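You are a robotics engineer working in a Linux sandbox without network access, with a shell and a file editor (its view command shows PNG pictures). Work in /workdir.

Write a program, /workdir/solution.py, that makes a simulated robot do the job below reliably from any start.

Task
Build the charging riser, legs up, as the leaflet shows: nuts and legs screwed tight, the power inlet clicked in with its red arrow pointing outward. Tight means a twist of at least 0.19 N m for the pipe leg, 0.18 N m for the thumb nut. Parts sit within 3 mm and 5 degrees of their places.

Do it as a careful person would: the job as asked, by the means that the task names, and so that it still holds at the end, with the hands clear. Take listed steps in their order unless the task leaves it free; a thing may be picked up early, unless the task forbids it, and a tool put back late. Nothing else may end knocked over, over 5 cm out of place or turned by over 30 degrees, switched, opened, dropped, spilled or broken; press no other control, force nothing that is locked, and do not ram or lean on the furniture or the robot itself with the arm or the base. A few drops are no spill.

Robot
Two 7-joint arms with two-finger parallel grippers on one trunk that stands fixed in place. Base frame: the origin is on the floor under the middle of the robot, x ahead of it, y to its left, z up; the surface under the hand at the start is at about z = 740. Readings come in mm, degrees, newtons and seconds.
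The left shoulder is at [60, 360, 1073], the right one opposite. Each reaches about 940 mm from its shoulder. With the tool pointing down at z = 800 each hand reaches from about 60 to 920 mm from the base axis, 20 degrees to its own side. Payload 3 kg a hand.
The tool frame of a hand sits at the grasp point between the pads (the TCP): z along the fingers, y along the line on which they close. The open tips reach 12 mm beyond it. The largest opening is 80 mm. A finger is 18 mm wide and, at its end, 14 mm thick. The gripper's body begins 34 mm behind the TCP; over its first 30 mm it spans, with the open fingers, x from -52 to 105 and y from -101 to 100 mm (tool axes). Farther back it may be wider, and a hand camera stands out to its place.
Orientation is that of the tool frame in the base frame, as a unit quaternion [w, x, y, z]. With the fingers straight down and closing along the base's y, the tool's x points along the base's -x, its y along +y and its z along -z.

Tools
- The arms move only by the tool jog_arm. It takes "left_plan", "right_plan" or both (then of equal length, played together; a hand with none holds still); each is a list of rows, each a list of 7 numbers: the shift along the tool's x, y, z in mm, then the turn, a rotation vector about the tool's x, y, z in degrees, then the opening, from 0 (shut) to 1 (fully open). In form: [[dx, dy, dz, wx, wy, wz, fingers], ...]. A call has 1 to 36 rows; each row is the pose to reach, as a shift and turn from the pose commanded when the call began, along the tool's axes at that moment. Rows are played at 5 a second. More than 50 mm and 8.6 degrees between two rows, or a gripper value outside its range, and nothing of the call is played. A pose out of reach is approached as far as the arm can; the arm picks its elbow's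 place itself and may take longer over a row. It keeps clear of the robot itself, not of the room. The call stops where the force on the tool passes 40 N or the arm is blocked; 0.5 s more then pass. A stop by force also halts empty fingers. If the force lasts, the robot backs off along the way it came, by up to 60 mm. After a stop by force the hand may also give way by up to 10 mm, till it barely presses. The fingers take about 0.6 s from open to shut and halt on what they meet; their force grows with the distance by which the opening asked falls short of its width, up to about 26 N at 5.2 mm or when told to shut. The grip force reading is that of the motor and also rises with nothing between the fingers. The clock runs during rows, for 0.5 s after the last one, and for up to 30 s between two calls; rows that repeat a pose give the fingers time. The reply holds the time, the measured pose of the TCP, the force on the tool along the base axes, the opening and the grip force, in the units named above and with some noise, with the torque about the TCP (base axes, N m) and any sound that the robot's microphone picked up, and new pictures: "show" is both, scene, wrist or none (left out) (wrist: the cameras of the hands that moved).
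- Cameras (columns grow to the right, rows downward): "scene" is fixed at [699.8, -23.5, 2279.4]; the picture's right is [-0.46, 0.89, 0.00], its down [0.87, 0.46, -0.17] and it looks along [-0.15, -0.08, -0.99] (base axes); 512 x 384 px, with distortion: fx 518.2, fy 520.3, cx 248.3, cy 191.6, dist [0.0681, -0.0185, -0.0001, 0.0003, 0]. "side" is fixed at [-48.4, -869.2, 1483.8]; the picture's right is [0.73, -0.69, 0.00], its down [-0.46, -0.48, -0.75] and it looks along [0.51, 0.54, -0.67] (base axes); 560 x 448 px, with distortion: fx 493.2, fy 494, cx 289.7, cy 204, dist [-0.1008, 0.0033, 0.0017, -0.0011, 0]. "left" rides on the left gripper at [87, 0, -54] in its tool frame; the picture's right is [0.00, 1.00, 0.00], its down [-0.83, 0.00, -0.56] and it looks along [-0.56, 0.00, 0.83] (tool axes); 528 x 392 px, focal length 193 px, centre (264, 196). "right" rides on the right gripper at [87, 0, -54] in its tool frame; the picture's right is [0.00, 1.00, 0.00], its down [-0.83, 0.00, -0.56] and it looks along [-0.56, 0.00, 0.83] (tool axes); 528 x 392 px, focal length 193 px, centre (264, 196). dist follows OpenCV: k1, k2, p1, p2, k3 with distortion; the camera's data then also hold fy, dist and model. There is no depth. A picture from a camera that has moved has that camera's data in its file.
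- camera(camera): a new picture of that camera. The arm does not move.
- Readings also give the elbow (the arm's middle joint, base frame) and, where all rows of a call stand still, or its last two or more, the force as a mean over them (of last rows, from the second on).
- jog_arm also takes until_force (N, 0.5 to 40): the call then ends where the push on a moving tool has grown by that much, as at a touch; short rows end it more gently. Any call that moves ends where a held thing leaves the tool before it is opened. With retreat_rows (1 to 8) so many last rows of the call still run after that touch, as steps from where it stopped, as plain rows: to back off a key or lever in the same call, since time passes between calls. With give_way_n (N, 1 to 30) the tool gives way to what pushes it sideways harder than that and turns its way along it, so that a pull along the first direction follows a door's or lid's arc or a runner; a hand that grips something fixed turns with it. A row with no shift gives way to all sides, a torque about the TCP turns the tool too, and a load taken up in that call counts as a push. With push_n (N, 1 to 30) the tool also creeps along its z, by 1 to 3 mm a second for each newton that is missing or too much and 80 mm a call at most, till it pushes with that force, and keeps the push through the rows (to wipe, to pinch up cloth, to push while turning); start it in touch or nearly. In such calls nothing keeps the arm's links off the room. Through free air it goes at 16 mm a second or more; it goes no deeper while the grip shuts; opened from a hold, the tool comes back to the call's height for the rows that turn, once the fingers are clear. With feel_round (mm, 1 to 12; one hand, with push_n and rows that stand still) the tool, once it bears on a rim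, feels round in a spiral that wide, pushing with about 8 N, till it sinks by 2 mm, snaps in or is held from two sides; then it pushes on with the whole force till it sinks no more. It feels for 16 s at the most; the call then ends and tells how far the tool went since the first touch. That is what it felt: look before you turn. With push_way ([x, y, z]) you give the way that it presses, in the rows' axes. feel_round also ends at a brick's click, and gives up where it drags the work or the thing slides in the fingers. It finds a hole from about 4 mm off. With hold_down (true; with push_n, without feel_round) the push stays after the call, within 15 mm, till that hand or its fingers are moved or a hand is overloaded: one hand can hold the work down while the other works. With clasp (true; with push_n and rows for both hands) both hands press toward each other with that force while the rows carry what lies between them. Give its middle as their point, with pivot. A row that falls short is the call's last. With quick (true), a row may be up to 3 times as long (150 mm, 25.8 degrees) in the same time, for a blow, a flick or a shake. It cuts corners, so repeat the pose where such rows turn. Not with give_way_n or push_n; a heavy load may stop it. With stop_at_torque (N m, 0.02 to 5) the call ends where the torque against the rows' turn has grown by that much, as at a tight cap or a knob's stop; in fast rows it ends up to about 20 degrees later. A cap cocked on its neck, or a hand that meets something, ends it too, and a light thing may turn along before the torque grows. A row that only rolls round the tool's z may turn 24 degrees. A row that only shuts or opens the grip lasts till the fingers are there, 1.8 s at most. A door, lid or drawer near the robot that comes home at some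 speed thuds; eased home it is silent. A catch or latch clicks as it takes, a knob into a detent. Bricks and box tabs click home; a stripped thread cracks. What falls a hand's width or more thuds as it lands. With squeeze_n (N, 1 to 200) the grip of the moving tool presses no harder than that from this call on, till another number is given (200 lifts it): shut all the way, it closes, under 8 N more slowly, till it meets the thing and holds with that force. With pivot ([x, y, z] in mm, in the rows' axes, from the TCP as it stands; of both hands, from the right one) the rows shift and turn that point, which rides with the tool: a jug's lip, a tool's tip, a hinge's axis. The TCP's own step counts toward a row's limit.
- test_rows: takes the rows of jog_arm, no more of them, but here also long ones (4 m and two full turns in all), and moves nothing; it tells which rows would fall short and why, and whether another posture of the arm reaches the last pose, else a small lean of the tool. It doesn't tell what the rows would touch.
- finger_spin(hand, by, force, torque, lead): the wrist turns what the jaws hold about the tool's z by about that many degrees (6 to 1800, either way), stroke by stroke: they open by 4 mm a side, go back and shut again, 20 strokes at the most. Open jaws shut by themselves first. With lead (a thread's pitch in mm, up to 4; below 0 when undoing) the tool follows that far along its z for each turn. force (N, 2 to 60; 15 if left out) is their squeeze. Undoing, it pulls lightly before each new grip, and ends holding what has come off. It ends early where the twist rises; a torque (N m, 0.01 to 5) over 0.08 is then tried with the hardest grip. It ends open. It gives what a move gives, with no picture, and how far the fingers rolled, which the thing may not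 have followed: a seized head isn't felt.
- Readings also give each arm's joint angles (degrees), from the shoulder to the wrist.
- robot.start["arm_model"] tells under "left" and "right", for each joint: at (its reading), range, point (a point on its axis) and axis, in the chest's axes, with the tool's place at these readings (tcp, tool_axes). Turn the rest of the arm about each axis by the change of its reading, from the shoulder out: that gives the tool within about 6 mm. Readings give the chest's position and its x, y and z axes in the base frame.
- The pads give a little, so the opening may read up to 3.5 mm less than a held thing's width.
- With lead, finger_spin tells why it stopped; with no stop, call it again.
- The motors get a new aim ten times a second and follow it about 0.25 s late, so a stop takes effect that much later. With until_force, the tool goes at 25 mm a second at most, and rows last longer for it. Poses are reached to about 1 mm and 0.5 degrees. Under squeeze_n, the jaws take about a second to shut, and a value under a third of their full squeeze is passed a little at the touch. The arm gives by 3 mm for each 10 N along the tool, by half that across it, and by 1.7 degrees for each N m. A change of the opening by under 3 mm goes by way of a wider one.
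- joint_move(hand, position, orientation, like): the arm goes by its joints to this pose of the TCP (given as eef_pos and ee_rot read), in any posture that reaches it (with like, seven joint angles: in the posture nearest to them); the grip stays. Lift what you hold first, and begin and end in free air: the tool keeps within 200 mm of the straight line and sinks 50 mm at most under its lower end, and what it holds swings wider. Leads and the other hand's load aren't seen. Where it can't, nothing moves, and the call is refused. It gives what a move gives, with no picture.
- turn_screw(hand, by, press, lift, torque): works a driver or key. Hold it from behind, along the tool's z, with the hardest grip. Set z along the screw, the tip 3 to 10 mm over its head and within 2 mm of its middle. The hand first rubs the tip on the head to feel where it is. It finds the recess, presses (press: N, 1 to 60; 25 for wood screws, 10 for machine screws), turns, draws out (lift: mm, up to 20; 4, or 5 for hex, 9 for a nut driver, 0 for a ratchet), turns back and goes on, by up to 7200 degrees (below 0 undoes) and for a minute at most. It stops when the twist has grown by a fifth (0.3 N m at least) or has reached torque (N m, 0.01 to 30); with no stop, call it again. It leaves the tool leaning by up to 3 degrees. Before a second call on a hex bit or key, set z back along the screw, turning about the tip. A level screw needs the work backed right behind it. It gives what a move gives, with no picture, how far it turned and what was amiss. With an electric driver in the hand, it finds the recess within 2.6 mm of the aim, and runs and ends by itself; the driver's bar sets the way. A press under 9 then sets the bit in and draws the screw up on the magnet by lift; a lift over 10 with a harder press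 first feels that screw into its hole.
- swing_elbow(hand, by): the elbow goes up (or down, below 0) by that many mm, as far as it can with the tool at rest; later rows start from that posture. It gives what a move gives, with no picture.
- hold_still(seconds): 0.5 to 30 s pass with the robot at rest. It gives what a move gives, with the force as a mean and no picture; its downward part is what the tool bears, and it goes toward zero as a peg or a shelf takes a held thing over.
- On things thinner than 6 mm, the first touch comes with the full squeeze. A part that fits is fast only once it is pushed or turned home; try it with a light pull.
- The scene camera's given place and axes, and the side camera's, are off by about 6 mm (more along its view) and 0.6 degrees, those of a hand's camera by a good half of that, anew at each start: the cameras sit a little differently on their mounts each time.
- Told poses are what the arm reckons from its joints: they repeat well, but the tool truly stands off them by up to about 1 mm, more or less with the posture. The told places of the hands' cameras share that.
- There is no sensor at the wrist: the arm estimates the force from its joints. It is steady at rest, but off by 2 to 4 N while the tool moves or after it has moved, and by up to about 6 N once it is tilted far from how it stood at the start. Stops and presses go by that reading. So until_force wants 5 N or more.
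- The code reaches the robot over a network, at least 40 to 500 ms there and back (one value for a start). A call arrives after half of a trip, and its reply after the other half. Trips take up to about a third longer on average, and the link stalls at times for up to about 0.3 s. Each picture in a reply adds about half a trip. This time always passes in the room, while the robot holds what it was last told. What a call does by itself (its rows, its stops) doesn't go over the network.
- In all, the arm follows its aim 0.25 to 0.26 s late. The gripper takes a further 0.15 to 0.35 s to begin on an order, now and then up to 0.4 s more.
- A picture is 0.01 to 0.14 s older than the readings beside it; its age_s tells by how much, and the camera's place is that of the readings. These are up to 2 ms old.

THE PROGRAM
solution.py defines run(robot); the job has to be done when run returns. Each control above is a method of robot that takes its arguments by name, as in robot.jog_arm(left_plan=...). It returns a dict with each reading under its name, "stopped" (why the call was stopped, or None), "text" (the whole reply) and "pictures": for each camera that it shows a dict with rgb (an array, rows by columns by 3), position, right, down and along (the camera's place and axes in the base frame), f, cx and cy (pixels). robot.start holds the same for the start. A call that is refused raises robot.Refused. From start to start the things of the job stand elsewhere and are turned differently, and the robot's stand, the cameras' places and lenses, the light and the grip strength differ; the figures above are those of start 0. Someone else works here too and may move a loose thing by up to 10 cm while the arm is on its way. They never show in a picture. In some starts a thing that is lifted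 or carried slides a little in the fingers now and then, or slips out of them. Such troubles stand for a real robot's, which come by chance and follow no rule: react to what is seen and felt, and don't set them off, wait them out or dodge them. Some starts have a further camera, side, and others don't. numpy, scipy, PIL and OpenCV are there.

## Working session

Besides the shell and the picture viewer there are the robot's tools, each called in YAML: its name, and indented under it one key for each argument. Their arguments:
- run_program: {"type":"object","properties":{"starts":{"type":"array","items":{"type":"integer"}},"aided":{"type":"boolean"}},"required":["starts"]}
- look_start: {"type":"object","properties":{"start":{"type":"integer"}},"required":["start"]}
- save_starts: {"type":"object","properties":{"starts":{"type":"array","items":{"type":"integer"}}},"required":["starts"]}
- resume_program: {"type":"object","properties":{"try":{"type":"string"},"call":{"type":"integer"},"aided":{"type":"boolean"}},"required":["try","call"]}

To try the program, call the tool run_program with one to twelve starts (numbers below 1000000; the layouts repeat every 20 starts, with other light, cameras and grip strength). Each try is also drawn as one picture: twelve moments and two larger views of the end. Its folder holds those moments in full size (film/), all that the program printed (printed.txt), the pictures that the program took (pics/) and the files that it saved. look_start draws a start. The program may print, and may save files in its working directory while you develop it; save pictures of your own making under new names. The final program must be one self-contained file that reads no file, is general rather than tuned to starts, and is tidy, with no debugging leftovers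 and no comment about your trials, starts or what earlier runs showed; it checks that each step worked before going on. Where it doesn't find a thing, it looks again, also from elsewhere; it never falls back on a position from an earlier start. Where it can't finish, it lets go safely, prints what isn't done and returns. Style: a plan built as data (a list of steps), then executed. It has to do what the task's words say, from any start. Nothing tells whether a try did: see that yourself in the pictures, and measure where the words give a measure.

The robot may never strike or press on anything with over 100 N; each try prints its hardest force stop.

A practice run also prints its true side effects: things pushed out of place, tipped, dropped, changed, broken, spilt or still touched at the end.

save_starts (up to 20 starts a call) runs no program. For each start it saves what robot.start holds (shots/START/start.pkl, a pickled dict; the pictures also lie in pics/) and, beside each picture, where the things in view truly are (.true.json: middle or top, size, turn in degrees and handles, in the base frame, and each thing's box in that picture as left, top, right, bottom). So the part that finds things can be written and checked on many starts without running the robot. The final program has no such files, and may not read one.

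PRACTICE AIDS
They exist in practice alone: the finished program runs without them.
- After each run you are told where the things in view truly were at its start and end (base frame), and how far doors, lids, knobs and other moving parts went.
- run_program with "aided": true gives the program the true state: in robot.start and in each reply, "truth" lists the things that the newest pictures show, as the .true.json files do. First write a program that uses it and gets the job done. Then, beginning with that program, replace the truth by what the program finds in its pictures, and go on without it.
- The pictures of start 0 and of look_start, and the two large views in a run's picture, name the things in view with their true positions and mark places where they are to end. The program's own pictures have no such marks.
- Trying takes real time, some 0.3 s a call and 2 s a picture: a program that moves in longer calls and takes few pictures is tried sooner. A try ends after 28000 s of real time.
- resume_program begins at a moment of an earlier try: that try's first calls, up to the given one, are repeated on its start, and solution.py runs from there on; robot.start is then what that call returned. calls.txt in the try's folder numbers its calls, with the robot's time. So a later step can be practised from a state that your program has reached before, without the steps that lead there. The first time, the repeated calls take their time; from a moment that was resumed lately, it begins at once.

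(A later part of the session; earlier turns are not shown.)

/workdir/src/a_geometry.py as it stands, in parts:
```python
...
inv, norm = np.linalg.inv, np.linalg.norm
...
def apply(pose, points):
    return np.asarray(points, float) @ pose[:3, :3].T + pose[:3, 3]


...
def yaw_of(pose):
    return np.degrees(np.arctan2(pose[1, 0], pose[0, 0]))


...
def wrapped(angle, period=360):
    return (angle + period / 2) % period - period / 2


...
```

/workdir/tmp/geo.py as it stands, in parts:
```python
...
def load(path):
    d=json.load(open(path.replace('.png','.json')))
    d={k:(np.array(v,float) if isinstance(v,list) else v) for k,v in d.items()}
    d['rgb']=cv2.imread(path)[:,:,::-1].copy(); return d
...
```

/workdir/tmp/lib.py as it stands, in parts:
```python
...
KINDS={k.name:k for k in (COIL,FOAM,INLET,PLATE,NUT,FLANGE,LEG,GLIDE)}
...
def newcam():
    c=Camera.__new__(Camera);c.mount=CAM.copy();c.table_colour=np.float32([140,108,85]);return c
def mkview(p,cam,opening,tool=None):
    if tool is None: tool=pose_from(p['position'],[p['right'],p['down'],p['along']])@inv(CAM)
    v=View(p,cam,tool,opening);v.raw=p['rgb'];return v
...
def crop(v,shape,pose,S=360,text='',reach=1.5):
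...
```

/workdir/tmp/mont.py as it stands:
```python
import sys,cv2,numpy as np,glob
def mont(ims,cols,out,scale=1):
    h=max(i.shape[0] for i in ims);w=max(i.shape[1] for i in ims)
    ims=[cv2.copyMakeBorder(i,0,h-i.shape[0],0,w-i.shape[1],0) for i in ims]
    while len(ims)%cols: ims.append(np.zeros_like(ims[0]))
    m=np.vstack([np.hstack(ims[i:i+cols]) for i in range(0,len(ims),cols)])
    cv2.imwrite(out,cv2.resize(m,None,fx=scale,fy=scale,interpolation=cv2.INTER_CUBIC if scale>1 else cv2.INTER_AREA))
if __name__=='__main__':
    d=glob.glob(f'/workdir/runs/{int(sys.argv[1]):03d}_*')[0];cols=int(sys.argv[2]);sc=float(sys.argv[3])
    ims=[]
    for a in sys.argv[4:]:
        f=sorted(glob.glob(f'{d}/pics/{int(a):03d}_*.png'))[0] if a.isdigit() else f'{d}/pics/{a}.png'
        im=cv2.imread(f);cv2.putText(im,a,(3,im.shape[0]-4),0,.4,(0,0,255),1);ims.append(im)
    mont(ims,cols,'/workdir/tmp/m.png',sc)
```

run_program:
  starts: [20]
  aided: true

```text
start 20: the program ran to its end; ended at 139 s after 116 calls; force stops 0; side effects: none; picture: runs/010_start20/film.png
truly, at the start (base frame, mm): leg flange middle [374.0, 35.0, 750.0], turned -93.0 degrees; foot glide middle [388.0, 147.0, 754.0], turned 138.0 degrees; leg flange middle [372.0, -72.0, 750.0], turned -102.0 degrees; foot glide middle [360.0, 218.0, 754.0], turned -178.0 degrees; leg flange middle [365.0, -170.0, 750.0], turned -96.0 degrees; foot glide middle [569.0, 132.0, 754.0], turned 32.0 degrees; leg flange middle [426.0, -558.0, 750.0], turned 90.0 degrees; foot glide middle [611.0, 388.0, 754.0], turned 45.0 degrees; charging coil unit middle [332.0, -377.0, 747.0], turned 48.0 degrees; foam pad middle [735.0, -553.0, 744.0], turned -144.0 degrees; charging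 coil unit middle [351.0, -655.0, 747.0], turned -153.0 degrees; foam pad middle [518.0, -631.0, 744.0], turned 137.0 degrees; cover plate middle [510.0, -435.0, 754.0], turned -6.0 degrees; pipe leg middle [429.0, 278.0, 817.0], turned -96.0 degrees; pipe leg middle [506.0, 270.0, 817.0], turned -96.0 degrees; pipe leg middle [584.0, 262.0, 817.0], turned -96.0 degrees
truly, at the end (base frame, mm): leg flange middle [374.0, 35.0, 750.0], turned -93.0 degrees; foot glide middle [388.0, 147.0, 754.0], turned 138.0 degrees; leg flange middle [372.0, -72.0, 750.0], turned -102.0 degrees; foot glide middle [360.0, 218.0, 754.0], turned -178.0 degrees; leg flange middle [365.0, -170.0, 750.0], turned -96.0 degrees; foot glide middle [569.0, 132.0, 754.0], turned 32.0 degrees; leg flange middle [426.0, -558.0, 750.0], turned 90.0 degrees; foot glide middle [611.0, 388.0, 754.0], turned 45.0 degrees; charging coil unit middle [332.0, -377.0, 747.0], turned 48.0 degrees; foam pad middle [735.0, -553.0, 744.0], turned -144.0 degrees; charging coil unit middle [351.0, -655.0, 747.0], turned -153.0 degrees; foam pad middle [518.0, -631.0, 744.0], turned 137.0 degrees; cover plate middle [510.0, -435.0, 754.0], turned -6.0 degrees; pipe leg middle [429.0, 278.0, 817.0], turned -96.0 degrees; pipe leg middle [506.0, 270.0, 817.0], turned -96.0 degrees; pipe leg middle [584.0, 262.0, 817.0], turned -96.0 degrees
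sture reaches the last pose from here)', 'right hand would fall short': 'row 2, 3 (row 2: joint 4 at its end (1 is at the shoulder); short by 185.0 mm and 0.0 degrees; no clear posture reaches the last pose from here)', 'truth': [{'name': 'leg flange', 'centre': [374.0, 35.0, 750.0], 'size': [72.0, 72.0, 20.0], 'yaw': -93.0, 'tilt': 0, 'foot_top_z': [740.0, 760.0]}, {'name': 'foot glide', 'centre': [388.0, 147.0, 754.0], 'size': [30.0, 30.0, 28.0], 'yaw': 138.0, 'tilt': 0, 'foot_top_z': [740.0, 768.0]}, {'name': 'leg flange', 'centre': [372.0, -72.0, 750.0], 'size': [72.0, 72.0, 20.0], 'yaw': -102.0, 'tilt': 0, 'foot_top_z': [740.0, 760.0]}, {'name': 'foot glide', 'centre': [360.0, 218.0, 754.0], 'size': [30.0, 30.0, 28.0], 'yaw': -178.0, 'tilt': 0, 'foot_top_z': [740.0, 768.0]}, {'name': 'leg flange', 'centre': [365.0, -170.0, 750.0], 'size': [72.0, 72.0, 20.0], 'yaw': -96.0, 'tilt': 0, 'foot_top_z': [740.0, 760.0]}, {'name': 'foot glide', 'centre': [569.0, 132.0, 754.0], 'size': [30.0, 30.0, 28.0], 'yaw': 32.0, 'tilt': 0, 'foot_top_z': [740.0, 768.0]}, {'name': 'leg flange', 'centre': [426.0, -558.0, 750.0], 'size': [72.0, 72.0, 20.0], 'yaw': 90.0, 'tilt': 0, 'foot_top_z': [740.0, 760.0]}, {'name': 'foot glide', 'centre': [611.0, 388.0, 754.0], 'size': [30.0, 30.0, 28.0], 'yaw': 45.0, 'tilt': 0, 'foot_top_z': [740.0, 768.0]}, {'name': 'charging coil unit', 'centre': [332.0, -377.0, 747.0], 'size': [50.0, 50.0, 15.0], 'yaw': 48.0, 'tilt': 0, 'foot_top_z': [740.0, 755.0]}, {'name': 'foam pad', 'centre': [735.0, -553.0, 744.0], 'size': [49.0, 49.0, 9.0], 'yaw': -144.0, 'tilt': 0, 'foot_top_z': [740.0, 749.0]}, {'name': 'charging coil unit', 'centre': [351.0, -655.0, 747.0], 'size': [50.0, 50.0, 15.0], 'yaw': -153.0, 'tilt': 0, 'foot_top_z': [740.0, 755.0]}, {'name': 'foam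 pad', 'centre': [518.0, -631.0, 744.0], 'size': [49.0, 49.0, 9.0], 'yaw': 137.0, 'tilt': 0, 'foot_top_z': [740.0, 749.0]}, {'name': 'cover plate', 'centre': [510.0, -435.0, 754.0], 'size': [200.0, 54.0, 5.0], 'yaw': -6.0, 'tilt': 0, 'foot_top_z': [752.0, 757.0]}, {'name': 'pipe leg', 'centre': [429.0, 278.0, 817.0], 'size': [27.0, 27.0, 115.0], 'yaw': -96.0, 'tilt': 0, 'foot_top_z': [760.0, 875.0]}, {'name': 'pipe leg', 'centre': [506.0, 270.0, 817.0], 'size': [27.0, 27.0, 115.0], 'yaw': -96.0, 'tilt': 0, 'foot_top_z': [760.0, 875.0]}, {'name': 'pipe leg', 'centre': [584.0, 262.0, 817.0], 'size': [27.0, 27.0, 115.0], 'yaw': -96.0, 'tilt': 0, 'foot_top_z': [760.0, 875.0]}], 'pictures': {}}
```

```bash
cd /workdir; grep "^##" runs/010_start20/trace.txt | cut -c1-150 | sed 's/  */ /g'; head -c 600 runs/010_start20/printed.txt
```

```text
## over err [ 0. 0. -0.1] [-0.25 -0.07 0.09] z 899.9 [ 15. 4.6 -2.3 141.9 -0.1 33.5 -71.2] [-0.2 1.4 -1.7]
## stay err [ 0.3 0.1 -0.2] [-0.25 -0.07 -0.16] z 899.8 [ 15. 4.7 -2.3 141.9 -0.1 33.4 -71.1] [-0.1 1.5 -2. ]
## down err [-0.5 -0.5 0.4] [-0.26 -0.23 -0.16] z 855.4 [ 14.8 10.9 -2. 142.2 0.3 26.7 -71.3] [-1.8 -0.5 -1.5]
## stay err [-0.6 -0.5 0.3] [-0.25 -0.07 -0.16] z 855.3 [ 14.8 10.9 -2. 142.3 0.3 26.7 -71.3] [-1.6 -0.2 -2.1]
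## x.3 err [ 0.1 -0.7 0.3] [-0.25 -0.07 -0.16] z 855.3 [ 14.7 11. -2. 142.1 0.3 26.8 -71.4] [-0.8 0.6 -0.9]
## x.3 err [-0.2 -0.7 0.3] [-0.25 -0.07 -0.16] z 855.3 [ 14.7 11. -2. 142.1 0.3 26.8 -71.4] [-0.6 0.8 -1.1]
## x.3 err [-0.5 -0.7 0.3] [-0.25 -0.07 -0.16] z 855.3 [ 14.7 11. -2. 142.1 0.3 26.8 -71.4] [-0.5 0.9 -1. ]
## x.3 err [ 0.2 -0.1 0.2] [-0.25 -0.07 -0.16] z 855.2 [ 14.7 11.2 -1.9 141.8 0.3 26.9 -71.4] [-0.9 1.3 -1.3]
## x.3 err [ 0. -0.1 0.2] [-0.25 -0.07 -0.16] z 855.2 [ 14.7 11.2 -1.9 141.8 0.3 26.9 -71.4] [-1. 1.3 -1.2]
## x.3 err [-0.3 -0.1 0.2] [-0.25 -0.07 -0.16] z 855.2 [ 14.7 11.2 -1.9 141.8 0.3 26.9 -71.4] [-0.8 1. -1.2]
## y.3 err [-0.3 -0.4 0.2] [-0.25 -0.07 -0.16] z 855.2 [ 14.7 11.2 -1.9 141.8 0.3 26.9 -71.4] [-1.1 1.2 -1.3]
## y.3 err [-0.3 -0.7 0.2] [-0.25 -0.07 -0.16] z 855.2 [ 14.7 11.2 -1.9 141.8 0.3 26.9 -71.4] [-1. 0.8 -1.5]
## y.3 err [0.3 0.1 0.2] [-0.25 -0.07 -0.16] z 855.2 [ 14.8 11.3 -1.9 141.7 0.3 26.9 -71.3] [-1.5 0.7 -1.6]
## y.3 err [ 0.3 -0.3 0.2] [-0.25 -0.07 -0.16] z 855.2 [ 14.8 11.3 -1.9 141.7 0.3 26.9 -71.3] [-1.4 0.8 -1.9]
## y.3 err [ 0.3 -0.5 0.2] [-0.25 -0.07 -0.16] z 855.2 [ 14.8 11.3 -1.9 141.7 0.3 26.9 -71.3] [-1.5 0.5 -1.8]
## y.3 err [ 0.3 -0.9 0.2] [-0.25 -0.07 -0.16] z 855.2 [ 14.8 11.3 -1.9 141.7 0.3 26.9 -71.3] [-1.5 0.3 -1.8]
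## z-.5 err [ 0.4 -0.1 -0.4] [-0.25 -0.07 -0.16] z 854.1 [ 14.9 11.5 -1.9 141.6 0.3 26.8 -71.2] [-1.4 0.5 -2.2]
## z-.5 err [ 0.4 -0.1 0.1] [-0.25 -0.07 -0.16] z 854.1 [ 14.9 11.5 -1.9 141.6 0.3 26.8 -71.2] [-1. 0.6 -2. ]
## z-.5 err [ 0.1 -0.8 -0.1] [-0.25 -0.07 -0.16] z 853.4 [ 14.8 11.6 -1.9 141.7 0.3 26.6 -71.3] [-1.2 0.8 -2.3]
## z-.5 err [ 0.1 -0.8 0.4] [-0.25 -0.07 -0.16] z 853.4 [ 14.8 11.6 -1.9 141.7 0.3 26.6 -71.3] [-1.1 0.3 -2.2]
## z-.5 err [ 0.3 -1. -0.2] [-0.25 -0.07 -0.16] z 852.3 [ 14.8 11.7 -1.9 141.7 0.3 26.5 -71.3] [-1.3 0.2 -2.7]
## z-.5 err [ 0.3 -1. 0.3] [-0.25 -0.07 -0.16] z 852.3 [ 14.8 11.7 -1.9 141.7 0.3 26.5 -71.3] [-1.5 0.1 -2.8]
## z-1.5 err [ 0.2 -0.8 0.3] [-0.25 -0.07 -0.16] z 850.8 [ 14.8 12. -1.9 141.7 0.4 26.3 -71.3] [-1.6 0.7 -1.8]
## z-1.5 err [-0.2 -1. -0.4] [-0.25 -0.07 -0.16] z 848.6 [ 14.8 12.3 -1.8 141.7 0.4 26. -71.3] [-1.9 1.6 -0.8]
## z-1.5 err [-0.1 -0.8 0.2] [-0.25 -0.07 -0.16] z 847.7 [ 14.7 12.4 -1.8 141.7 0.4 25.8 -71.3] [-1.2 1.7 -0.5]
## z-1.5 err [ 0.1 -1. 0.1] [-0.25 -0.07 -0.16] z 846.1 [ 14.7 12.6 -1.8 141.7 0.4 25.6 -71.3] [-0.8 1.4 -0.5]
## z-4.5 err [ 0.4 -0.8 0.2] [-0.26 -0.23 -0.16] z 841.7 [ 14.7 13.3 -1.8 141.6 0.4 25. -71.3] [-1.4 1.2 0.3]
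## z-4.5 err [-0.1 -1. 0.2] [-0.25 -0.07 -0.16] z 837.2 [ 14.7 14. -1.7 141.5 0.5 24.4 -71.4] [-1.5 1.6 -0.7]
## z-4.5 err [ 0.2 -0.8 -0.3] [-0.25 -0.07 -0.16] z 832.2 [ 14.6 14.8 -1.7 141.5 0.5 23.7 -71.4] [-1.4 0.9 0.1]
## up err [-0.4 -0.7 0.2] [-0.26 -0.23 -0.16] z 850.7 [ 14.6 11.9 -1.7 141.8 0.3 26.2 -71.2] [-1.3 -0.1 -2.5]
## feel4.5 err [ 0.1 -0.5 0.2] [-0.26 -0.23 -0.16] z 841.7 [ 14.5 13.4 -1.6 141.6 0.3 24.9 -71.2] [-1.3 -1.1 -2.2]
## feel4.5 err [ 0.1 -0.8 0.3] [-0.26 -0.23 -0.16] z 832.8 [ 14.4 14.7 -1.5 141.5 0.4 23.7 -71.3] [ 0.5 -0.5 -1.9]
## up err [ 0.2 -0.8 -0.1] [-0.25 -0.07 -0.16] z 850.4 [ 14.4 12. -1.5 141.7 0.2 26.2 -71.2] [-0.7 -1.5 -2.1]
## feel2.5 err [ 0.1 -0.7 0.3] [-0.26 -0.23 -0.16] z 841.8 [ 14.3 13.3 -1.4 141.6 0.2 25. -71.2] [-0.3 0.3 -0.3]
## feel2.5 err [ 0. -0.7 0.1] [-0.25 -0.07 -0.16] z 832.6 [ 14.2 14.7 -1.3 141.5 0.3 23.7 -71.2] [-1.7 -0.5 -1. ]
## up err [ 0.1 -0.6 -0.1] [-0.26 -0.23 -0.16] z 850.4 [ 14.2 12. -1.3 141.7 0.1 26.2 -71.1] [-1.2 0.3 -1.8]
## feel1.5 err [ 0.6 -0.3 0. ] [-0.26 -0.23 -0.16] z 841.5 [ 14.1 13.4 -1.2 141.5 0.1 25. -71.1] [ 0. -0.8 -0.3]
## feel1.5 err [ 0.3 -0.5 0. ] [-0.25 -0.07 -0.16] z 832.5 [ 14. 14.8 -1.1 141.4 0.1 23.7 -71.1] [-1.3 -0.5 -1. ]
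## up err [ 0.5 -0.4 0.1] [-0.25 -0.07 -0.16] z 850.6 [ 14. 12. -1.1 141.6 0. 26.3 -71. ] [-0.7 -0.3 -2.7]
## feel1 err [ 0.4 -0.7 0.1] [-0.26 -0.23 -0.16] z 841.6 [ 13.9 13.4 -1. 141.5 0. 25. -71. ] [ 0.5 -0.2 -0.2]
## feel1 err [ 0.2 -0.8 0.2] [-0.25 -0.07 -0.16] z 832.7 [ 13.8 14.8 -1. 141.5 0. 23.7 -71.1] [ 0.8 0.8 -0.2]
## yaw.3 err [ 0.2 -0.8 0.2] [-0.25 -0.07 0.14] z 832.7 [ 13.8 14.8 -1. 141.5 0. 23.7 -71.1] [ 0.9 1. -0.2]
## yaw.3 err [ 0.2 -0.8 0.2] [-0.17 -0.15 -0.05] z 832.7 [ 13.9 14.8 -1. 141.5 0.1 23.7 -70.6] [ 0.9 1.1 -0.2]
## yaw.3 err [ 0.2 -0.8 0.2] [-0.17 -0.15 0.25] z 832.7 [ 13.9 14.8 -1. 141.5 0.1 23.7 -70.6] [ 1. 1.2 -0.2]
## yaw.3 err [ 0.2 -0.8 0.2] [-0.25 -0.07 0.14] z 832.7 [ 14. 14.8 -1.1 141.5 0.1 23.7 -70.1] [ 0.7 1.1 -0.5]
## wiggle err [ 0.1 -0.9 0.2] [-0.25 -0.07 0.14] z 832.7 [ 14. 14.8 -1.1 141.5 0.1 23.7 -70.1] [ 1.4 0.4 -0.9]
## wiggle err [ 0.1 -0.9 0.1] [-0.25 -0.07 0.14] z 832.6 [ 14. 14.8 -1.1 141.5 0.1 23.7 -70.1] [ 0.8 -0.2 -2.3]
## wiggle err [ 0.3 -0. -0.1] [-0.17 -0.15 0.14] z 832.4 [ 14. 14.8 -1. 141.4 0.1 23.7 -70. ] [ 1.1 0.4 -2. ]
## up err [-0.1 -1. -0.2] [ 0.08 -0.09 -0. ] z 899.8 [ 13.4 4.5 -0.8 141.9 0.3 33.4 -71.6] [-2.1 2.1 -3.2]
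## over err [-0.1 -0.5 0. ] [0.06 0.1 0.25] z 900.0 [ 22.4 31.1 7.2 100.9 -4.8 48.3 -88.6] [-1. -0.8 -0.2]
## stay err [ 0. -0.4 0.1] [0.16 0.04 0.16] z 900.1 [ 22.5 31.1 7.2 100.9 -4.7 48.3 -88.4] [-0.4 -0.1 -0.3]
## down err [ 0. -0.4 0.1] [0.16 0.04 0.16] z 855.1 [ 22.5 35.5 6.9 101.1 -5.6 43.8 -88. ] [-1.5 -0.2 -0.4]
## stay err [ 0. -0.3 0.3] [0.16 0.04 0.16] z 855.3 [ 22.5 35.5 6.9 101.1 -5.6 43.8 -88. ] [-1.3 -0.2 -0.3]
## x.3 err [-0.3 -0.3 0.2] [0.16 0.04 0.16] z 855.2 [ 22.5 35.5 6.9 101.1 -5.6 43.8 -88. ] [-1.5 0. -0.1]
## x.3 err [-0.6 -0.3 0.3] [0.16 0.04 0.16] z 855.3 [ 22.5 35.5 6.9 101.1 -5.6 43.8 -88. ] [-1.5 -0.1 -0.3]
## x.3 err [ 0.1 -0.9 0.4] [0.16 0.04 0.16] z 855.4 [ 22.5 35.6 6.9 100.9 -5.6 43.8 -88. ] [-1.8 0.1 0.2]
## x.3 err [0.3 0.1 0.1] [0.16 0.04 0.16] z 855.1 [ 22.5 35.7 6.9 100.7 -5.6 43.9 -88. ] [-1.5 0.3 0.6]
## x.3 err [0.1 0. 0.2] [0.16 0.04 0.16] z 855.2 [ 22.5 35.7 6.9 100.7 -5.6 43.9 -88. ] [-1.4 0.1 0.1]
## x.3 err [-0.2 0. 0.2] [0.16 0.04 0.16] z 855.2 [ 22.5 35.7 6.9 100.7 -5.6 43.9 -88. ] [-1.5 0.5 0.1]
## y.3 err [-0.2 -0.3 0.2] [0.16 0.04 0.16] z 855.2 [ 22.5 35.7 6.9 100.7 -5.6 43.9 -88. ] [-1.5 0.3 0.1]
## y.3 err [0. 0.3 0.1] [0.16 0.04 0.16] z 855.1 [ 22.6 35.8 6.9 100.5 -5.6 44. -87.9] [-1.8 0.3 -0.1]
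## y.3 err [0.1 0. 0.2] [0.16 0.04 0.16] z 855.2 [ 22.6 35.8 6.9 100.5 -5.6 44. -87.9] [-1.5 0.2 -0.3]
## y.3 err [ 0.1 -0.3 0.2] [0.16 0.04 0.16] z 855.2 [ 22.6 35.8 6.9 100.5 -5.6 44. -87.9] [-1.5 0.3 -0.4]
## y.3 err [ 0.1 -0.6 0.2] [0.16 0.04 0.16] z 855.2 [ 22.6 35.8 6.9 100.5 -5.6 44. -87.9] [-1.6 0.5 -0.5]
## y.3 err [ 0.3 0. -0.1] [0.16 0.04 0.16] z 854.9 [ 22.7 35.9 7. 100.3 -5.6 44.1 -87.9] [-1. -0.2 -0.3]
## z-.5 err [ 0.1 0.1 -0.5] [0.16 0.04 0.16] z 854.0 [ 22.7 36. 6.9 100.3 -5.7 44. -87.8] [-1.2 0. -0.2]
## z-.5 err [0.2 0.2 0.1] [0.16 0.04 0.16] z 854.1 [ 22.7 36. 6.9 100.3 -5.7 44. -87.8] [-0.9 0. -0.2]
## z-.5 err [0.2 0.1 0.6] [0.16 0.04 0.16] z 854.1 [ 22.7 36. 6.9 100.3 -5.7 44. -87.8] [-1. 0. -0.1]
## z-.5 err [ 0.2 -0.1 0. ] [0.16 0.04 0.16] z 853.0 [ 22.7 36.1 6.9 100.3 -5.7 43.9 -87.8] [-0.7 0.4 -0.4]
## z-.5 err [ 0.2 -0.1 0.6] [0.16 0.04 0.16] z 853.1 [ 22.7 36.1 6.9 100.3 -5.7 43.9 -87.8] [-0.7 0.9 -0.5]
## z-.5 err [ 0.5 0. -0.1] [0.16 0.04 0.16] z 851.9 [ 22.7 36.2 6.9 100.3 -5.7 43.8 -87.8] [-1.1 0.5 -1. ]
## z-1.5 err [ 0.3 -0.2 0.6] [0.16 0.04 0.16] z 851.1 [ 22.7 36.3 6.9 100.3 -5.7 43.7 -87.8] [-1.3 1. -1.1]
## z-1.5 err [ 0.3 0.1 -0.1] [0.16 0.04 0.16] z 848.9 [ 22.7 36.6 6.9 100.3 -5.8 43.5 -87.8] [-1. 0.9 -0.6]
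## z-1.5 err [0.3 0.3 0.5] [0.16 0.04 0.16] z 848.0 [ 22.7 36.7 6.9 100.3 -5.8 43.4 -87.8] [-1.2 0.3 -0.7]
## z-1.5 err [ 0.3 0.1 -0.4] [0.16 0.04 0.16] z 845.6 [ 22.7 36.9 6.9 100.2 -5.8 43.2 -87.7] [-0.7 1.1 -0.2]
## z-4.5 err [0.4 0.4 0.3] [0.16 0.04 0.16] z 841.8 [ 22.7 37.3 6.9 100.2 -5.9 42.8 -87.7] [-0.4 1. -0.3]
## z-4.5 err [0.1 0. 0. ] [0.16 0.04 0.16] z 837.0 [ 22.7 37.8 6.8 100.2 -6. 42.4 -87.6] [-0.5 1.4 -1.3]
## z-4.5 err [0.2 0. 0.4] [0.16 0.04 0.16] z 832.9 [ 22.7 38.3 6.8 100.1 -6.1 42. -87.6] [ 0.3 0.5 -1.3]
## up err [-0.3 0. 0.2] [0.06 0.1 0.16] z 850.7 [ 22.5 36.3 7.1 100.5 -5.9 43.6 -87.7] [-0.9 0.6 -3.2]
## feel4.5 err [-0.4 -0.1 0.1] [0.16 0.04 0.16] z 841.6 [ 22.5 37.3 7.1 100.3 -6.1 42.7 -87.6] [-0.7 0.4 -0.8]
## feel4.5 err [-0.4 0. -0.1] [0.16 0.04 0.16] z 832.4 [ 22.6 38.2 7. 100.3 -6.3 41.9 -87.5] [-2.3 -1.6 -1. ]
## up err [-0.4 0. -0.3] [0.16 0.04 0.16] z 850.2 [ 22.3 36.4 7.3 100.5 -6.1 43.6 -87.6] [ 0. 0.7 -2.3]
## feel2.5 err [-0.3 0.3 -0.5] [0.16 0.04 0.16] z 841.0 [ 22.4 37.4 7.3 100.3 -6.3 42.8 -87.4] [-1.5 1.2 0.1]
## feel2.5 err [-0.5 0. -0.2] [0.06 0.1 0.16] z 832.3 [ 22.4 38.3 7.2 100.2 -6.4 41.9 -87.3] [-0.8 1.6 -0.5]
## up err [-0.5 -0.5 -0.2] [0.16 0.04 0.16] z 850.3 [ 22.1 36.3 7.5 100.6 -6.2 43.5 -87.5] [-1.6 2.3 -1.1]
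## feel1.5 err [-0.3 -0.1 -0.2] [0.16 0.04 0.16] z 841.3 [ 22.2 37.3 7.5 100.3 -6.4 42.8 -87.4] [-1.4 1. -0.6]
## feel1.5 err [-0.3 0.1 -0.1] [0.06 0.1 0.16] z 832.4 [ 22.2 38.3 7.4 100.2 -6.6 41.9 -87.2] [-1.6 0.4 -1.8]
## up err [-0.4 -0.4 -0.2] [0.16 0.04 0.16] z 850.3 [ 21.9 36.3 7.7 100.6 -6.4 43.5 -87.4] [-1.5 0.3 -2.1]
## feel1 err [-0.5 0.2 -0.2] [0.16 0.04 0.16] z 841.3 [ 22. 37.3 7.7 100.4 -6.6 42.7 -87.2] [-0.2 -0.6 -1.2]
## feel1 err [-0.7 -0.1 0.4] [0.06 0.1 0.16] z 832.9 [ 22. 38.2 7.6 100.3 -6.8 41.9 -87.1] [-0.9 -0.9 -0.6]
## yaw.3 err [-0.7 -0.1 0.4] [0.21 0.14 0.04] z 832.9 [ 22.1 38.2 7.5 100.3 -6.7 41.9 -86.7] [-1.7 -0.4 0.1]
## yaw.3 err [-0.7 -0.2 0.4] [0.21 0.14 0.34] z 832.9 [ 22.1 38.2 7.5 100.3 -6.7 41.9 -86.7] [-1.7 -0.2 -0.2]
## yaw.3 err [-0.7 -0.1 0.4] [0.16 0.04 0.07] z 832.9 [ 22.2 38.2 7.4 100.4 -6.6 41.9 -86.2] [-1.1 -0.1 -0.5]
## yaw.3 err [-0.7 -0.2 0.4] [ 0.22 0.14 -0.14] z 832.9 [ 22.3 38.2 7.3 100.4 -6.5 41.9 -85.8] [-1.6 0.9 -0.3]
## wiggle err [-0.7 -0.1 0.5] [ 0.22 0.14 -0.14] z 833.0 [ 22.3 38.2 7.4 100.4 -6.6 41.9 -85.8] [-0.8 1.7 -0.8]
## wiggle err [-0.8 -0.2 -0.1] [ 0.22 0.14 -0.14] z 832.4 [ 22.2 38.2 7.4 100.4 -6.6 41.8 -85.7] [ 0.1 0.8 -1.2]
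## wiggle err [-0.8 -0.2 0.5] [ 0.22 0.14 -0.14] z 833.0 [ 22.2 38.1 7.4 100.4 -6.6 41.9 -85.7] [-0.3 0.6 -1.1]
## up err [ 0. -0.1 0.4] [ 0.26 -0.02 0.25] z 900.4 [ 22.6 31.1 6.9 101. -4.6 48.1 -88.6] [-0.2 -0.6 -1.7]
## over err [-0.2 -0.3 -0.2] [-0.16 0.01 -0. ] z 899.8 [ 22.2 17.9 0.4 122.1 -0.4 40. -61.1] [-1.4 0.2 -0.9]
## down err [-0.1 -0.1 -0.1] [-0.16 0.01 0.09] z 789.9 [ 21.7 31.4 0.8 121. -1.3 27.6 -60.6] [ 1.3 0.2 -1.2]
## touch 1 8 err [0. 0. 0.] [-0. 0. -0.] z 783.3 [ 21.7 32.3 0.8 120.8 -1.3 26.9 -60.6] [-0.5 1. -0.5]
## lateral [-0.3 -0.3] True
## stay err [-0.3 -0.2 0. ] [-0.16 0.01 0.09] z 783.3 [ 21.7 32.4 0.8 120.8 -1.3 26.9 -60.5] [-0.4 0.8 -0.4]
## back err [0. 0.2 0.1] [-0.16 0.01 0.09] z 790.1 [ 21.6 31.5 0.9 121. -1.4 27.6 -60.5] [-0.9 0.9 -2.2]
## touch 2 8 err [0. 0. 0.] [-0. 0. -0.] z 783.4 [ 21.6 32.4 0.9 120.7 -1.5 27. -60.5] [-0.6 0.7 0.6]
## lateral [-0.2 0. ] True
## stay err [-0.2 0.1 0. ] [-0.16 0.01 0.09] z 783.4 [ 21.6 32.4 0.9 120.7 -1.5 27. -60.5] [-0.6 1. 0.6]
## back err [-0.3 0.1 -0.1] [-0.16 0.01 0.09] z 789.9 [ 21.5 31.5 1. 121. -1.5 27.6 -60.4] [-0.5 0.4 -0.6]
## touch 3 8 err [0. 0. 0.] [-0. 0. -0.] z 783.5 [ 21.5 32.4 1. 120.8 -1.6 26.9 -60.4] [-1. 0.1 1.2]
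## lateral [-0.1 0. ] True
## stay err [-0.1 0. 0. ] [-0.16 0.01 0.09] z 783.5 [ 21.5 32.4 1. 120.8 -1.6 26.9 -60.4] [-1.2 0. 1.6]
## back err [-0.2 0.1 -0.3] [-0.16 0.01 0.09] z 789.7 [ 21.4 31.5 1.1 121. -1.6 27.6 -60.4] [0.7 0.4 0.4]
## touch 1 20 err [0. 0. 0.] [-0. 0. -0.] z 783.5 [ 21.3 32.4 1.2 120.8 -1.7 27. -60.3] [-0.3 0.6 0.3]
## lateral [-0.2 0. ] True
## stay err [-0.2 0. 0. ] [-0.16 0.01 0.09] z 783.5 [ 21.3 32.4 1.2 120.8 -1.8 26.9 -60.2] [ 0. 1.2 -0.6]
## back err [-0.1 -0.1 -0.7] [-0.16 0.01 0.09] z 789.3 [ 21.3 31.6 1.2 121. -1.8 27.5 -60.2] [ 0. 0.2 -2. ]
## touch 1 28 err [0. 0. 0.] [-0. 0. -0.] z 783.3 [ 21.1 32.4 1.3 120.7 -1.9 27. -60.1] [-1. -1.2 0.4]
## lateral [-0.1 0.2] True
## stay err [-0.1 0.2 0. ] [-0.16 0.01 0.09] z 783.3 [ 21.1 32.4 1.3 120.8 -2. 27. -60.1] [-0.8 -0.4 -0.8]
## back err [ 0. 0.2 -0.4] [-0.16 0.01 0.09] z 789.6 [ 21.1 31.5 1.4 121. -2. 27.6 -60.1] [ 0. -0.9 -2.5]
{'stopped': None, 'text': 'right hand would fall short: row 2, 3 (row 2: joint 4 at its end (1 is at the shoulder); short by 185.0 mm and 0.0 degrees; no clear posture reaches the last pose from here)', 'right hand would fall short': 'row 2, 3 (row 2: joint 4 at its end (1 is at the shoulder); short by 185.0 mm and 0.0 degrees; no clear posture reaches the last pose from here)', 'truth': [{'name': 'leg flange', 'centre': [374.0, 35.0, 750.0], 'size': [72.0, 72.0, 20.0], 'yaw': -93.0, 'tilt': 0, 'foot_top_z': [740.0, 760.0]}, {'name': 'foot glide', 'centre': [388.0, 147.0, 754.0], 'size': [30.0
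```

```bash
cd /workdir && cat tmp/lib.py && cat > tmp/held.py <<'EOF'
import sys,pickle,glob
from lib import *
NAMES={'coil unit':'charging coil unit','flange':'leg flange'}
def views(path):
    f=open(path+'/views.pkl','rb')
    while True:
        try: yield pickle.load(f)
        except Exception: return
if __name__=='__main__':
  for path in sys.argv[1:]:
    print(path)
    for v in views(path):
        if v['load'] and v['truth']:
            name,pose=v['load']; k=[k for k in KINDS if k.name==name][0] if isinstance(KINDS,(list,tuple)) else [k for k in KINDS.values() if k.name==name][0]
            est=apply(v['tool']@pose,(0,0,k.height/2))
            c=[t for t in v['truth'] if t['name']==NAMES.get(name,name)]
            if not c: continue
            t=min(c,key=lambda t:norm(np.array(t['centre'])-est))
            print('  ',v['n'],v['why'],name,(np.array(t['centre'])-est).round(1),'yaw',round(wrapped(t['yaw']-yaw_of(v['tool']@pose),90),1) if k.symmetry else '','tilt',t['tilt'])
EOF
cd tmp && python held.py ../runs/009_start2[0247] ../runs/009_start3*; grep -h -m2 "torque" ../runs/007_start0/printed.txt | cut -c1-400
```

```text
import sys,pickle,glob,json,time
exec(''.join(open('/workdir/src/'+f).read() for f in ('a_geometry.py','b_kit.py','c_vision.py','d_arm.py','e_bench.py','f_work.py')))
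VERBOSE=[0]
def note(*a):
    if VERBOSE[0]: print('##',*a)
def trace_call(*a): pass
def log_view(*a): pass
KINDS={k.name:k for k in (COIL,FOAM,INLET,PLATE,NUT,FLANGE,LEG,GLIDE)}
from mont import mont
np.set_printoptions(precision=2,suppress=True,linewidth=200)
CAM=np.eye(4);CAM[:3,:3]=Rotation.from_matrix(np.array([[0,1,0],[-.8272,0,-.5619],[-.5619,0,.8272]]).T).as_matrix();CAM[:3,3]=86.8,0,-53.2
def newcam():
    c=Camera.__new__(Camera);c.mount=CAM.copy();c.table_colour=np.float32([140,108,85]);return c
def mkview(p,cam,opening,tool=None):
    if tool is None: tool=pose_from(p['position'],[p['right'],p['down'],p['along']])@inv(CAM)
    v=View(p,cam,tool,opening);v.raw=p['rgb'];return v
def startviews(s):
    d=pickle.load(open(f'/workdir/shots/{s}/start.pkl','rb'))
    return [mkview(d['pictures'][k],newcam(),80) for k in ('left','right')]
def crop(v,shape,pose,S=360,text='',reach=1.5):
    P,uv,n=v.contour(shape,pose);sh=v.shows(uv);u=uv[sh] if sh.sum()>3 else uv.clip(0,500)
    c=(u.min(0)+u.max(0))/2;k=S/((u.max(0)-u.min(0)).max()+14)
    M=np.array([[k,0,S/2-k*c[0]],[0,k,S/2-k*c[1]]])
    im=cv2.warpAffine(v.raw,M,(S,S),flags=cv2.INTER_CUBIC)[:,:,::-1].copy()
    e=v.edges(shape,pose,reach)[1]
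    for q in e@M[:,:2].T+M[:,2]: cv2.circle(im,(int(round(q[0])),int(round(q[1]))),1,(0,255,0),-1)
    for q in uv[sh]@M[:,:2].T+M[:,2]: cv2.circle(im,(int(round(q[0])),int(round(q[1]))),1,(0,0,255),-1)
    cv2.putText(im,text,(2,14),0,.5,(255,0,255),1)
    return im
../runs/009_start20
   21 check_load coil unit [-0.3  0.6 -0.3] yaw 0.0 tilt 0
   26 check_load coil unit [-0.1  1.3 -0.1] yaw 0.2 tilt 0
   35 check_load foam pad [ 0.4  1.3 -0.6] yaw 0.4 tilt 0
   40 check_load foam pad [-0.3  0.  -0.6] yaw -0.4 tilt 0
   50 check_load cover plate [-0.2  0.7 -0.2] yaw -0.4 tilt 1
   51 check_load cover plate [0.5 1.2 0.3] yaw 0.2 tilt 1
   52 check_load cover plate [0.2 1.2 0.5] yaw -0.3 tilt 0
../runs/009_start22
   21 check_load coil unit [-0.1  0.6 -1.3] yaw 0.1 tilt 0
   26 check_load coil unit [-1.3  0.5 -0.4] yaw -0.5 tilt 0
   31 check_load foam pad [ 0.1 -0.4 -0.8] yaw -0.2 tilt 0
   36 check_load foam pad [ 0.1  0.1 -0.3] yaw -0.0 tilt 0
   46 check_load cover plate [ 0.8  1.5 -1. ] yaw 0.4 tilt 1
   47 check_load cover plate [-0.   2.6 -0.9] yaw 0.2 tilt 2
   48 check_load cover plate [-0.5  1.   0.1] yaw 0.0 tilt 3
../runs/009_start24
   21 check_load coil unit [-0.3  0.7 -1.1] yaw 0.2 tilt 0
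   26 check_load coil unit [-0.1  1.3 -1.7] yaw 0.1 tilt 0
   31 check_load foam pad [ 0.3  1.  -0.7] yaw 0.2 tilt 0
   36 check_load foam pad [ 0.2 -0.1 -0.1] yaw -0.0 tilt 0
   50 check_load cover plate [ 0.3  1.5 -0.7] yaw 0.3 tilt 0
   51 check_load cover plate [ 0.6  0.7 -0.8] yaw 0.3 tilt 0
   52 check_load cover plate [ 0.4  2.3 -0.9] yaw -0.6 tilt 0
../runs/009_start27
   21 check_load coil unit [ 1.1  1.3 -0.5] yaw 0.3 tilt 0
   26 check_load coil unit [ 0.2  0.2 -1.5] yaw 0.1 tilt 0
   31 check_load foam pad [-0.2  1.  -0.6] yaw 0.1 tilt 0
   36 check_load foam pad [ 0.1 -0.  -0.6] yaw -0.1 tilt 0
   46 check_load cover plate [ 0.8  1.  -1. ] yaw 0.7 tilt 0
   47 check_load cover plate [ 0.5  0.1 -0.3] yaw 0.6 tilt 0
../runs/009_start35
   21 check_load coil unit [-0.   1.2 -0.4] yaw -0.1 tilt 0
../runs/009_start39
   21 check_load coil unit [-0.   1.2 -1.3] yaw 0.2 tilt 0
   26 check_load coil unit [ 0.8  1.2 -1.2] yaw -0.1 tilt 0
   31 check_load foam pad [-0.5  0.2 -0.3] yaw -0.0 tilt 0
   36 check_load foam pad [-0.5  0.7 -3.7] yaw -0.2 tilt 0
   46 check_load cover plate [ 0.6  0.4 -0.9] yaw 0.1 tilt 0
   47 check_load cover plate [-0.2  0.9 -0.6] yaw -0.4 tilt 0
   48 check_load cover plate [ 0.4  0.7 -0.4] yaw 0.1 tilt 0
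```

```bash
cd /workdir && awk '/STEP 3/{f=1} /STEP 4/{f=0} f' runs/009_start39/trace.txt | cut -c1-170; grep -h "stopped" runs/007_start0/printed.txt | cut -c1-420 | tail -12
```

```text
## STEP 3 foam pad (0, 33, -8)
## grasp foam pad right [ 409.46 -571.74  755.29    0.     -0.     20.12] 67.0 True 15.0
88 137.6 r jog n=14 410.6 -573.4 864.9 y20.0 t0.2 F -1 -1 0 tw0.01 o66.8 j -120 19 82 152 -39 31 -24
89 view 33 look_at
## look foam pad 110 [-0.    0.01  0.    0.    0.   -0.01] 0.92
90 140.2 r jog n=3 410.1 -573.2 939.9 y20.0 t0.2 F -2 -1 -1 tw0.18 o66.8 j -143 30 109 151 -40 47 -22
91 144.5 r joi  403.2 -573.4 939.9 y20.0 t0.0 F 0 0 -1 tw-0.08 o66.8 j -32 -12 0 154 0 38 -52
92 146.3 r jog n=6 402.8 -573.6 800.2 y20.0 t0.0 F -1 -2 -1 tw0.10 o66.8 j -32 13 0 154 0 13 -52
93 view 34 look_at
## look foam pad 45 [0.25 0.27 0.   0.   0.   0.  ] 0.94
## height [-0.22 -0.04  0.04  0.    0.    0.06] 0.99
94 147.2 r jog n=1 402.7 -573.7 780.1 y20.0 t0.0 F -1 -2 1 tw0.07 o66.8 j -32 17 0 154 0 10 -52
95 149.0 r jog n=6 until=8 403.4 -574.1 755.1 y20.0 t0.0 F -2 -1 1 tw0.00 o66.8 j -32 22 0 152 0 6 -52
96 150.7 r jog n=1 403.1 -573.8 755.3 y20.0 t0.0 F -2 -2 0 tw0.07 o47.8 j -32 22 0 152 0 6 -52
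97 view 35 pick_up
## gripped [-0.38 -0.01  0.01  0.   -0.   -0.08] 0.57
98 152.0 r jog n=3 403.5 -573.8 785.2 y20.0 t0.0 F 0 -2 -1 tw0.02 o47.8 j -32 16 0 154 0 10 -52
99 156.1 r jog n=17 628.5 -99.1 801.7 y84.1 t0.3 F -1 -2 -1 tw0.09 o47.8 j 6 38 19 109 -19 36 -47
100 view 36 check_load
## load [-1.48  0.1   3.73 -0.    0.95  0.  ] 0.98 [5.02 0.96] 0.47
## SLID
## board [ 0.44  0.12 -0.06  0.    0.   -0.01] 0.89
101 157.2 r jog n=2 629.2 -101.1 792.3 y84.1 t0.7 F -2 0 1 tw0.02 o47.8 j 6 39 18 109 -20 34 -47
102 158.0 r jog n=1 629.6 -100.3 792.0 y84.1 t0.7 F -2 -2 1 tw0.00 o47.8 j 6 39 18 109 -20 34 -47
103 159.3 r jog n=4 until=8 629.8 -99.9 779.6 y84.1 t0.6 F 0 0 3 tw0.07 o47.8 j 7 41 18 108 -20 34 -47
## touch gap -1.7 rest 0 entry 8
104 160.5 r jog n=1 630.2 -100.2 776.9 y84.1 t0.9 F -2 -1 0 tw0.14 o55.8 j 6 41 18 108 -20 34 -47
105 161.9 r jog n=4 629.5 -100.3 832.1 y84.0 t0.9 F -1 -2 -3 tw0.08 o55.8 j 5 35 20 110 -17 38 -49
106 view 37 seat
## board [-0.06 -0.25 -0.26  0.    0.   -0.06] 0.99
## seated? [0.78 0.43 0.03] 0.71 z 5.1 0.56 colour 1.00 match 0.82
```

```bash
cd /workdir/tmp && cat > t10.py <<'EOF'
from held import *
def mk(v):
    cam=newcam();cam.mount=v['mount'];cam.table_colour=v['colour']
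    return mkview(v['picture'],cam,v['opening'],v['tool'])
if __name__=='__main__':
  ims=[]
  for s,ns in ((39,(21,31,36,41,46)),(20,(21,26,45)),(22,(41,46)),(27,(21,41))):
    for v in views(f'../runs/009_start{s}'):
        if v['n'] in ns and v['load']:
            w=mk(v);k=KINDS[v['load'][0]]
            ims.append(crop(w,k.shape,v['tool']@v['load'][1],440,f"{s} {v['n']}"))
  cv2.imwrite('o.png',np.vstack([np.hstack(ims[i:i+4]) for i in (0,4,8)]))
EOF
python t10.py
```

```text
(no output)
```

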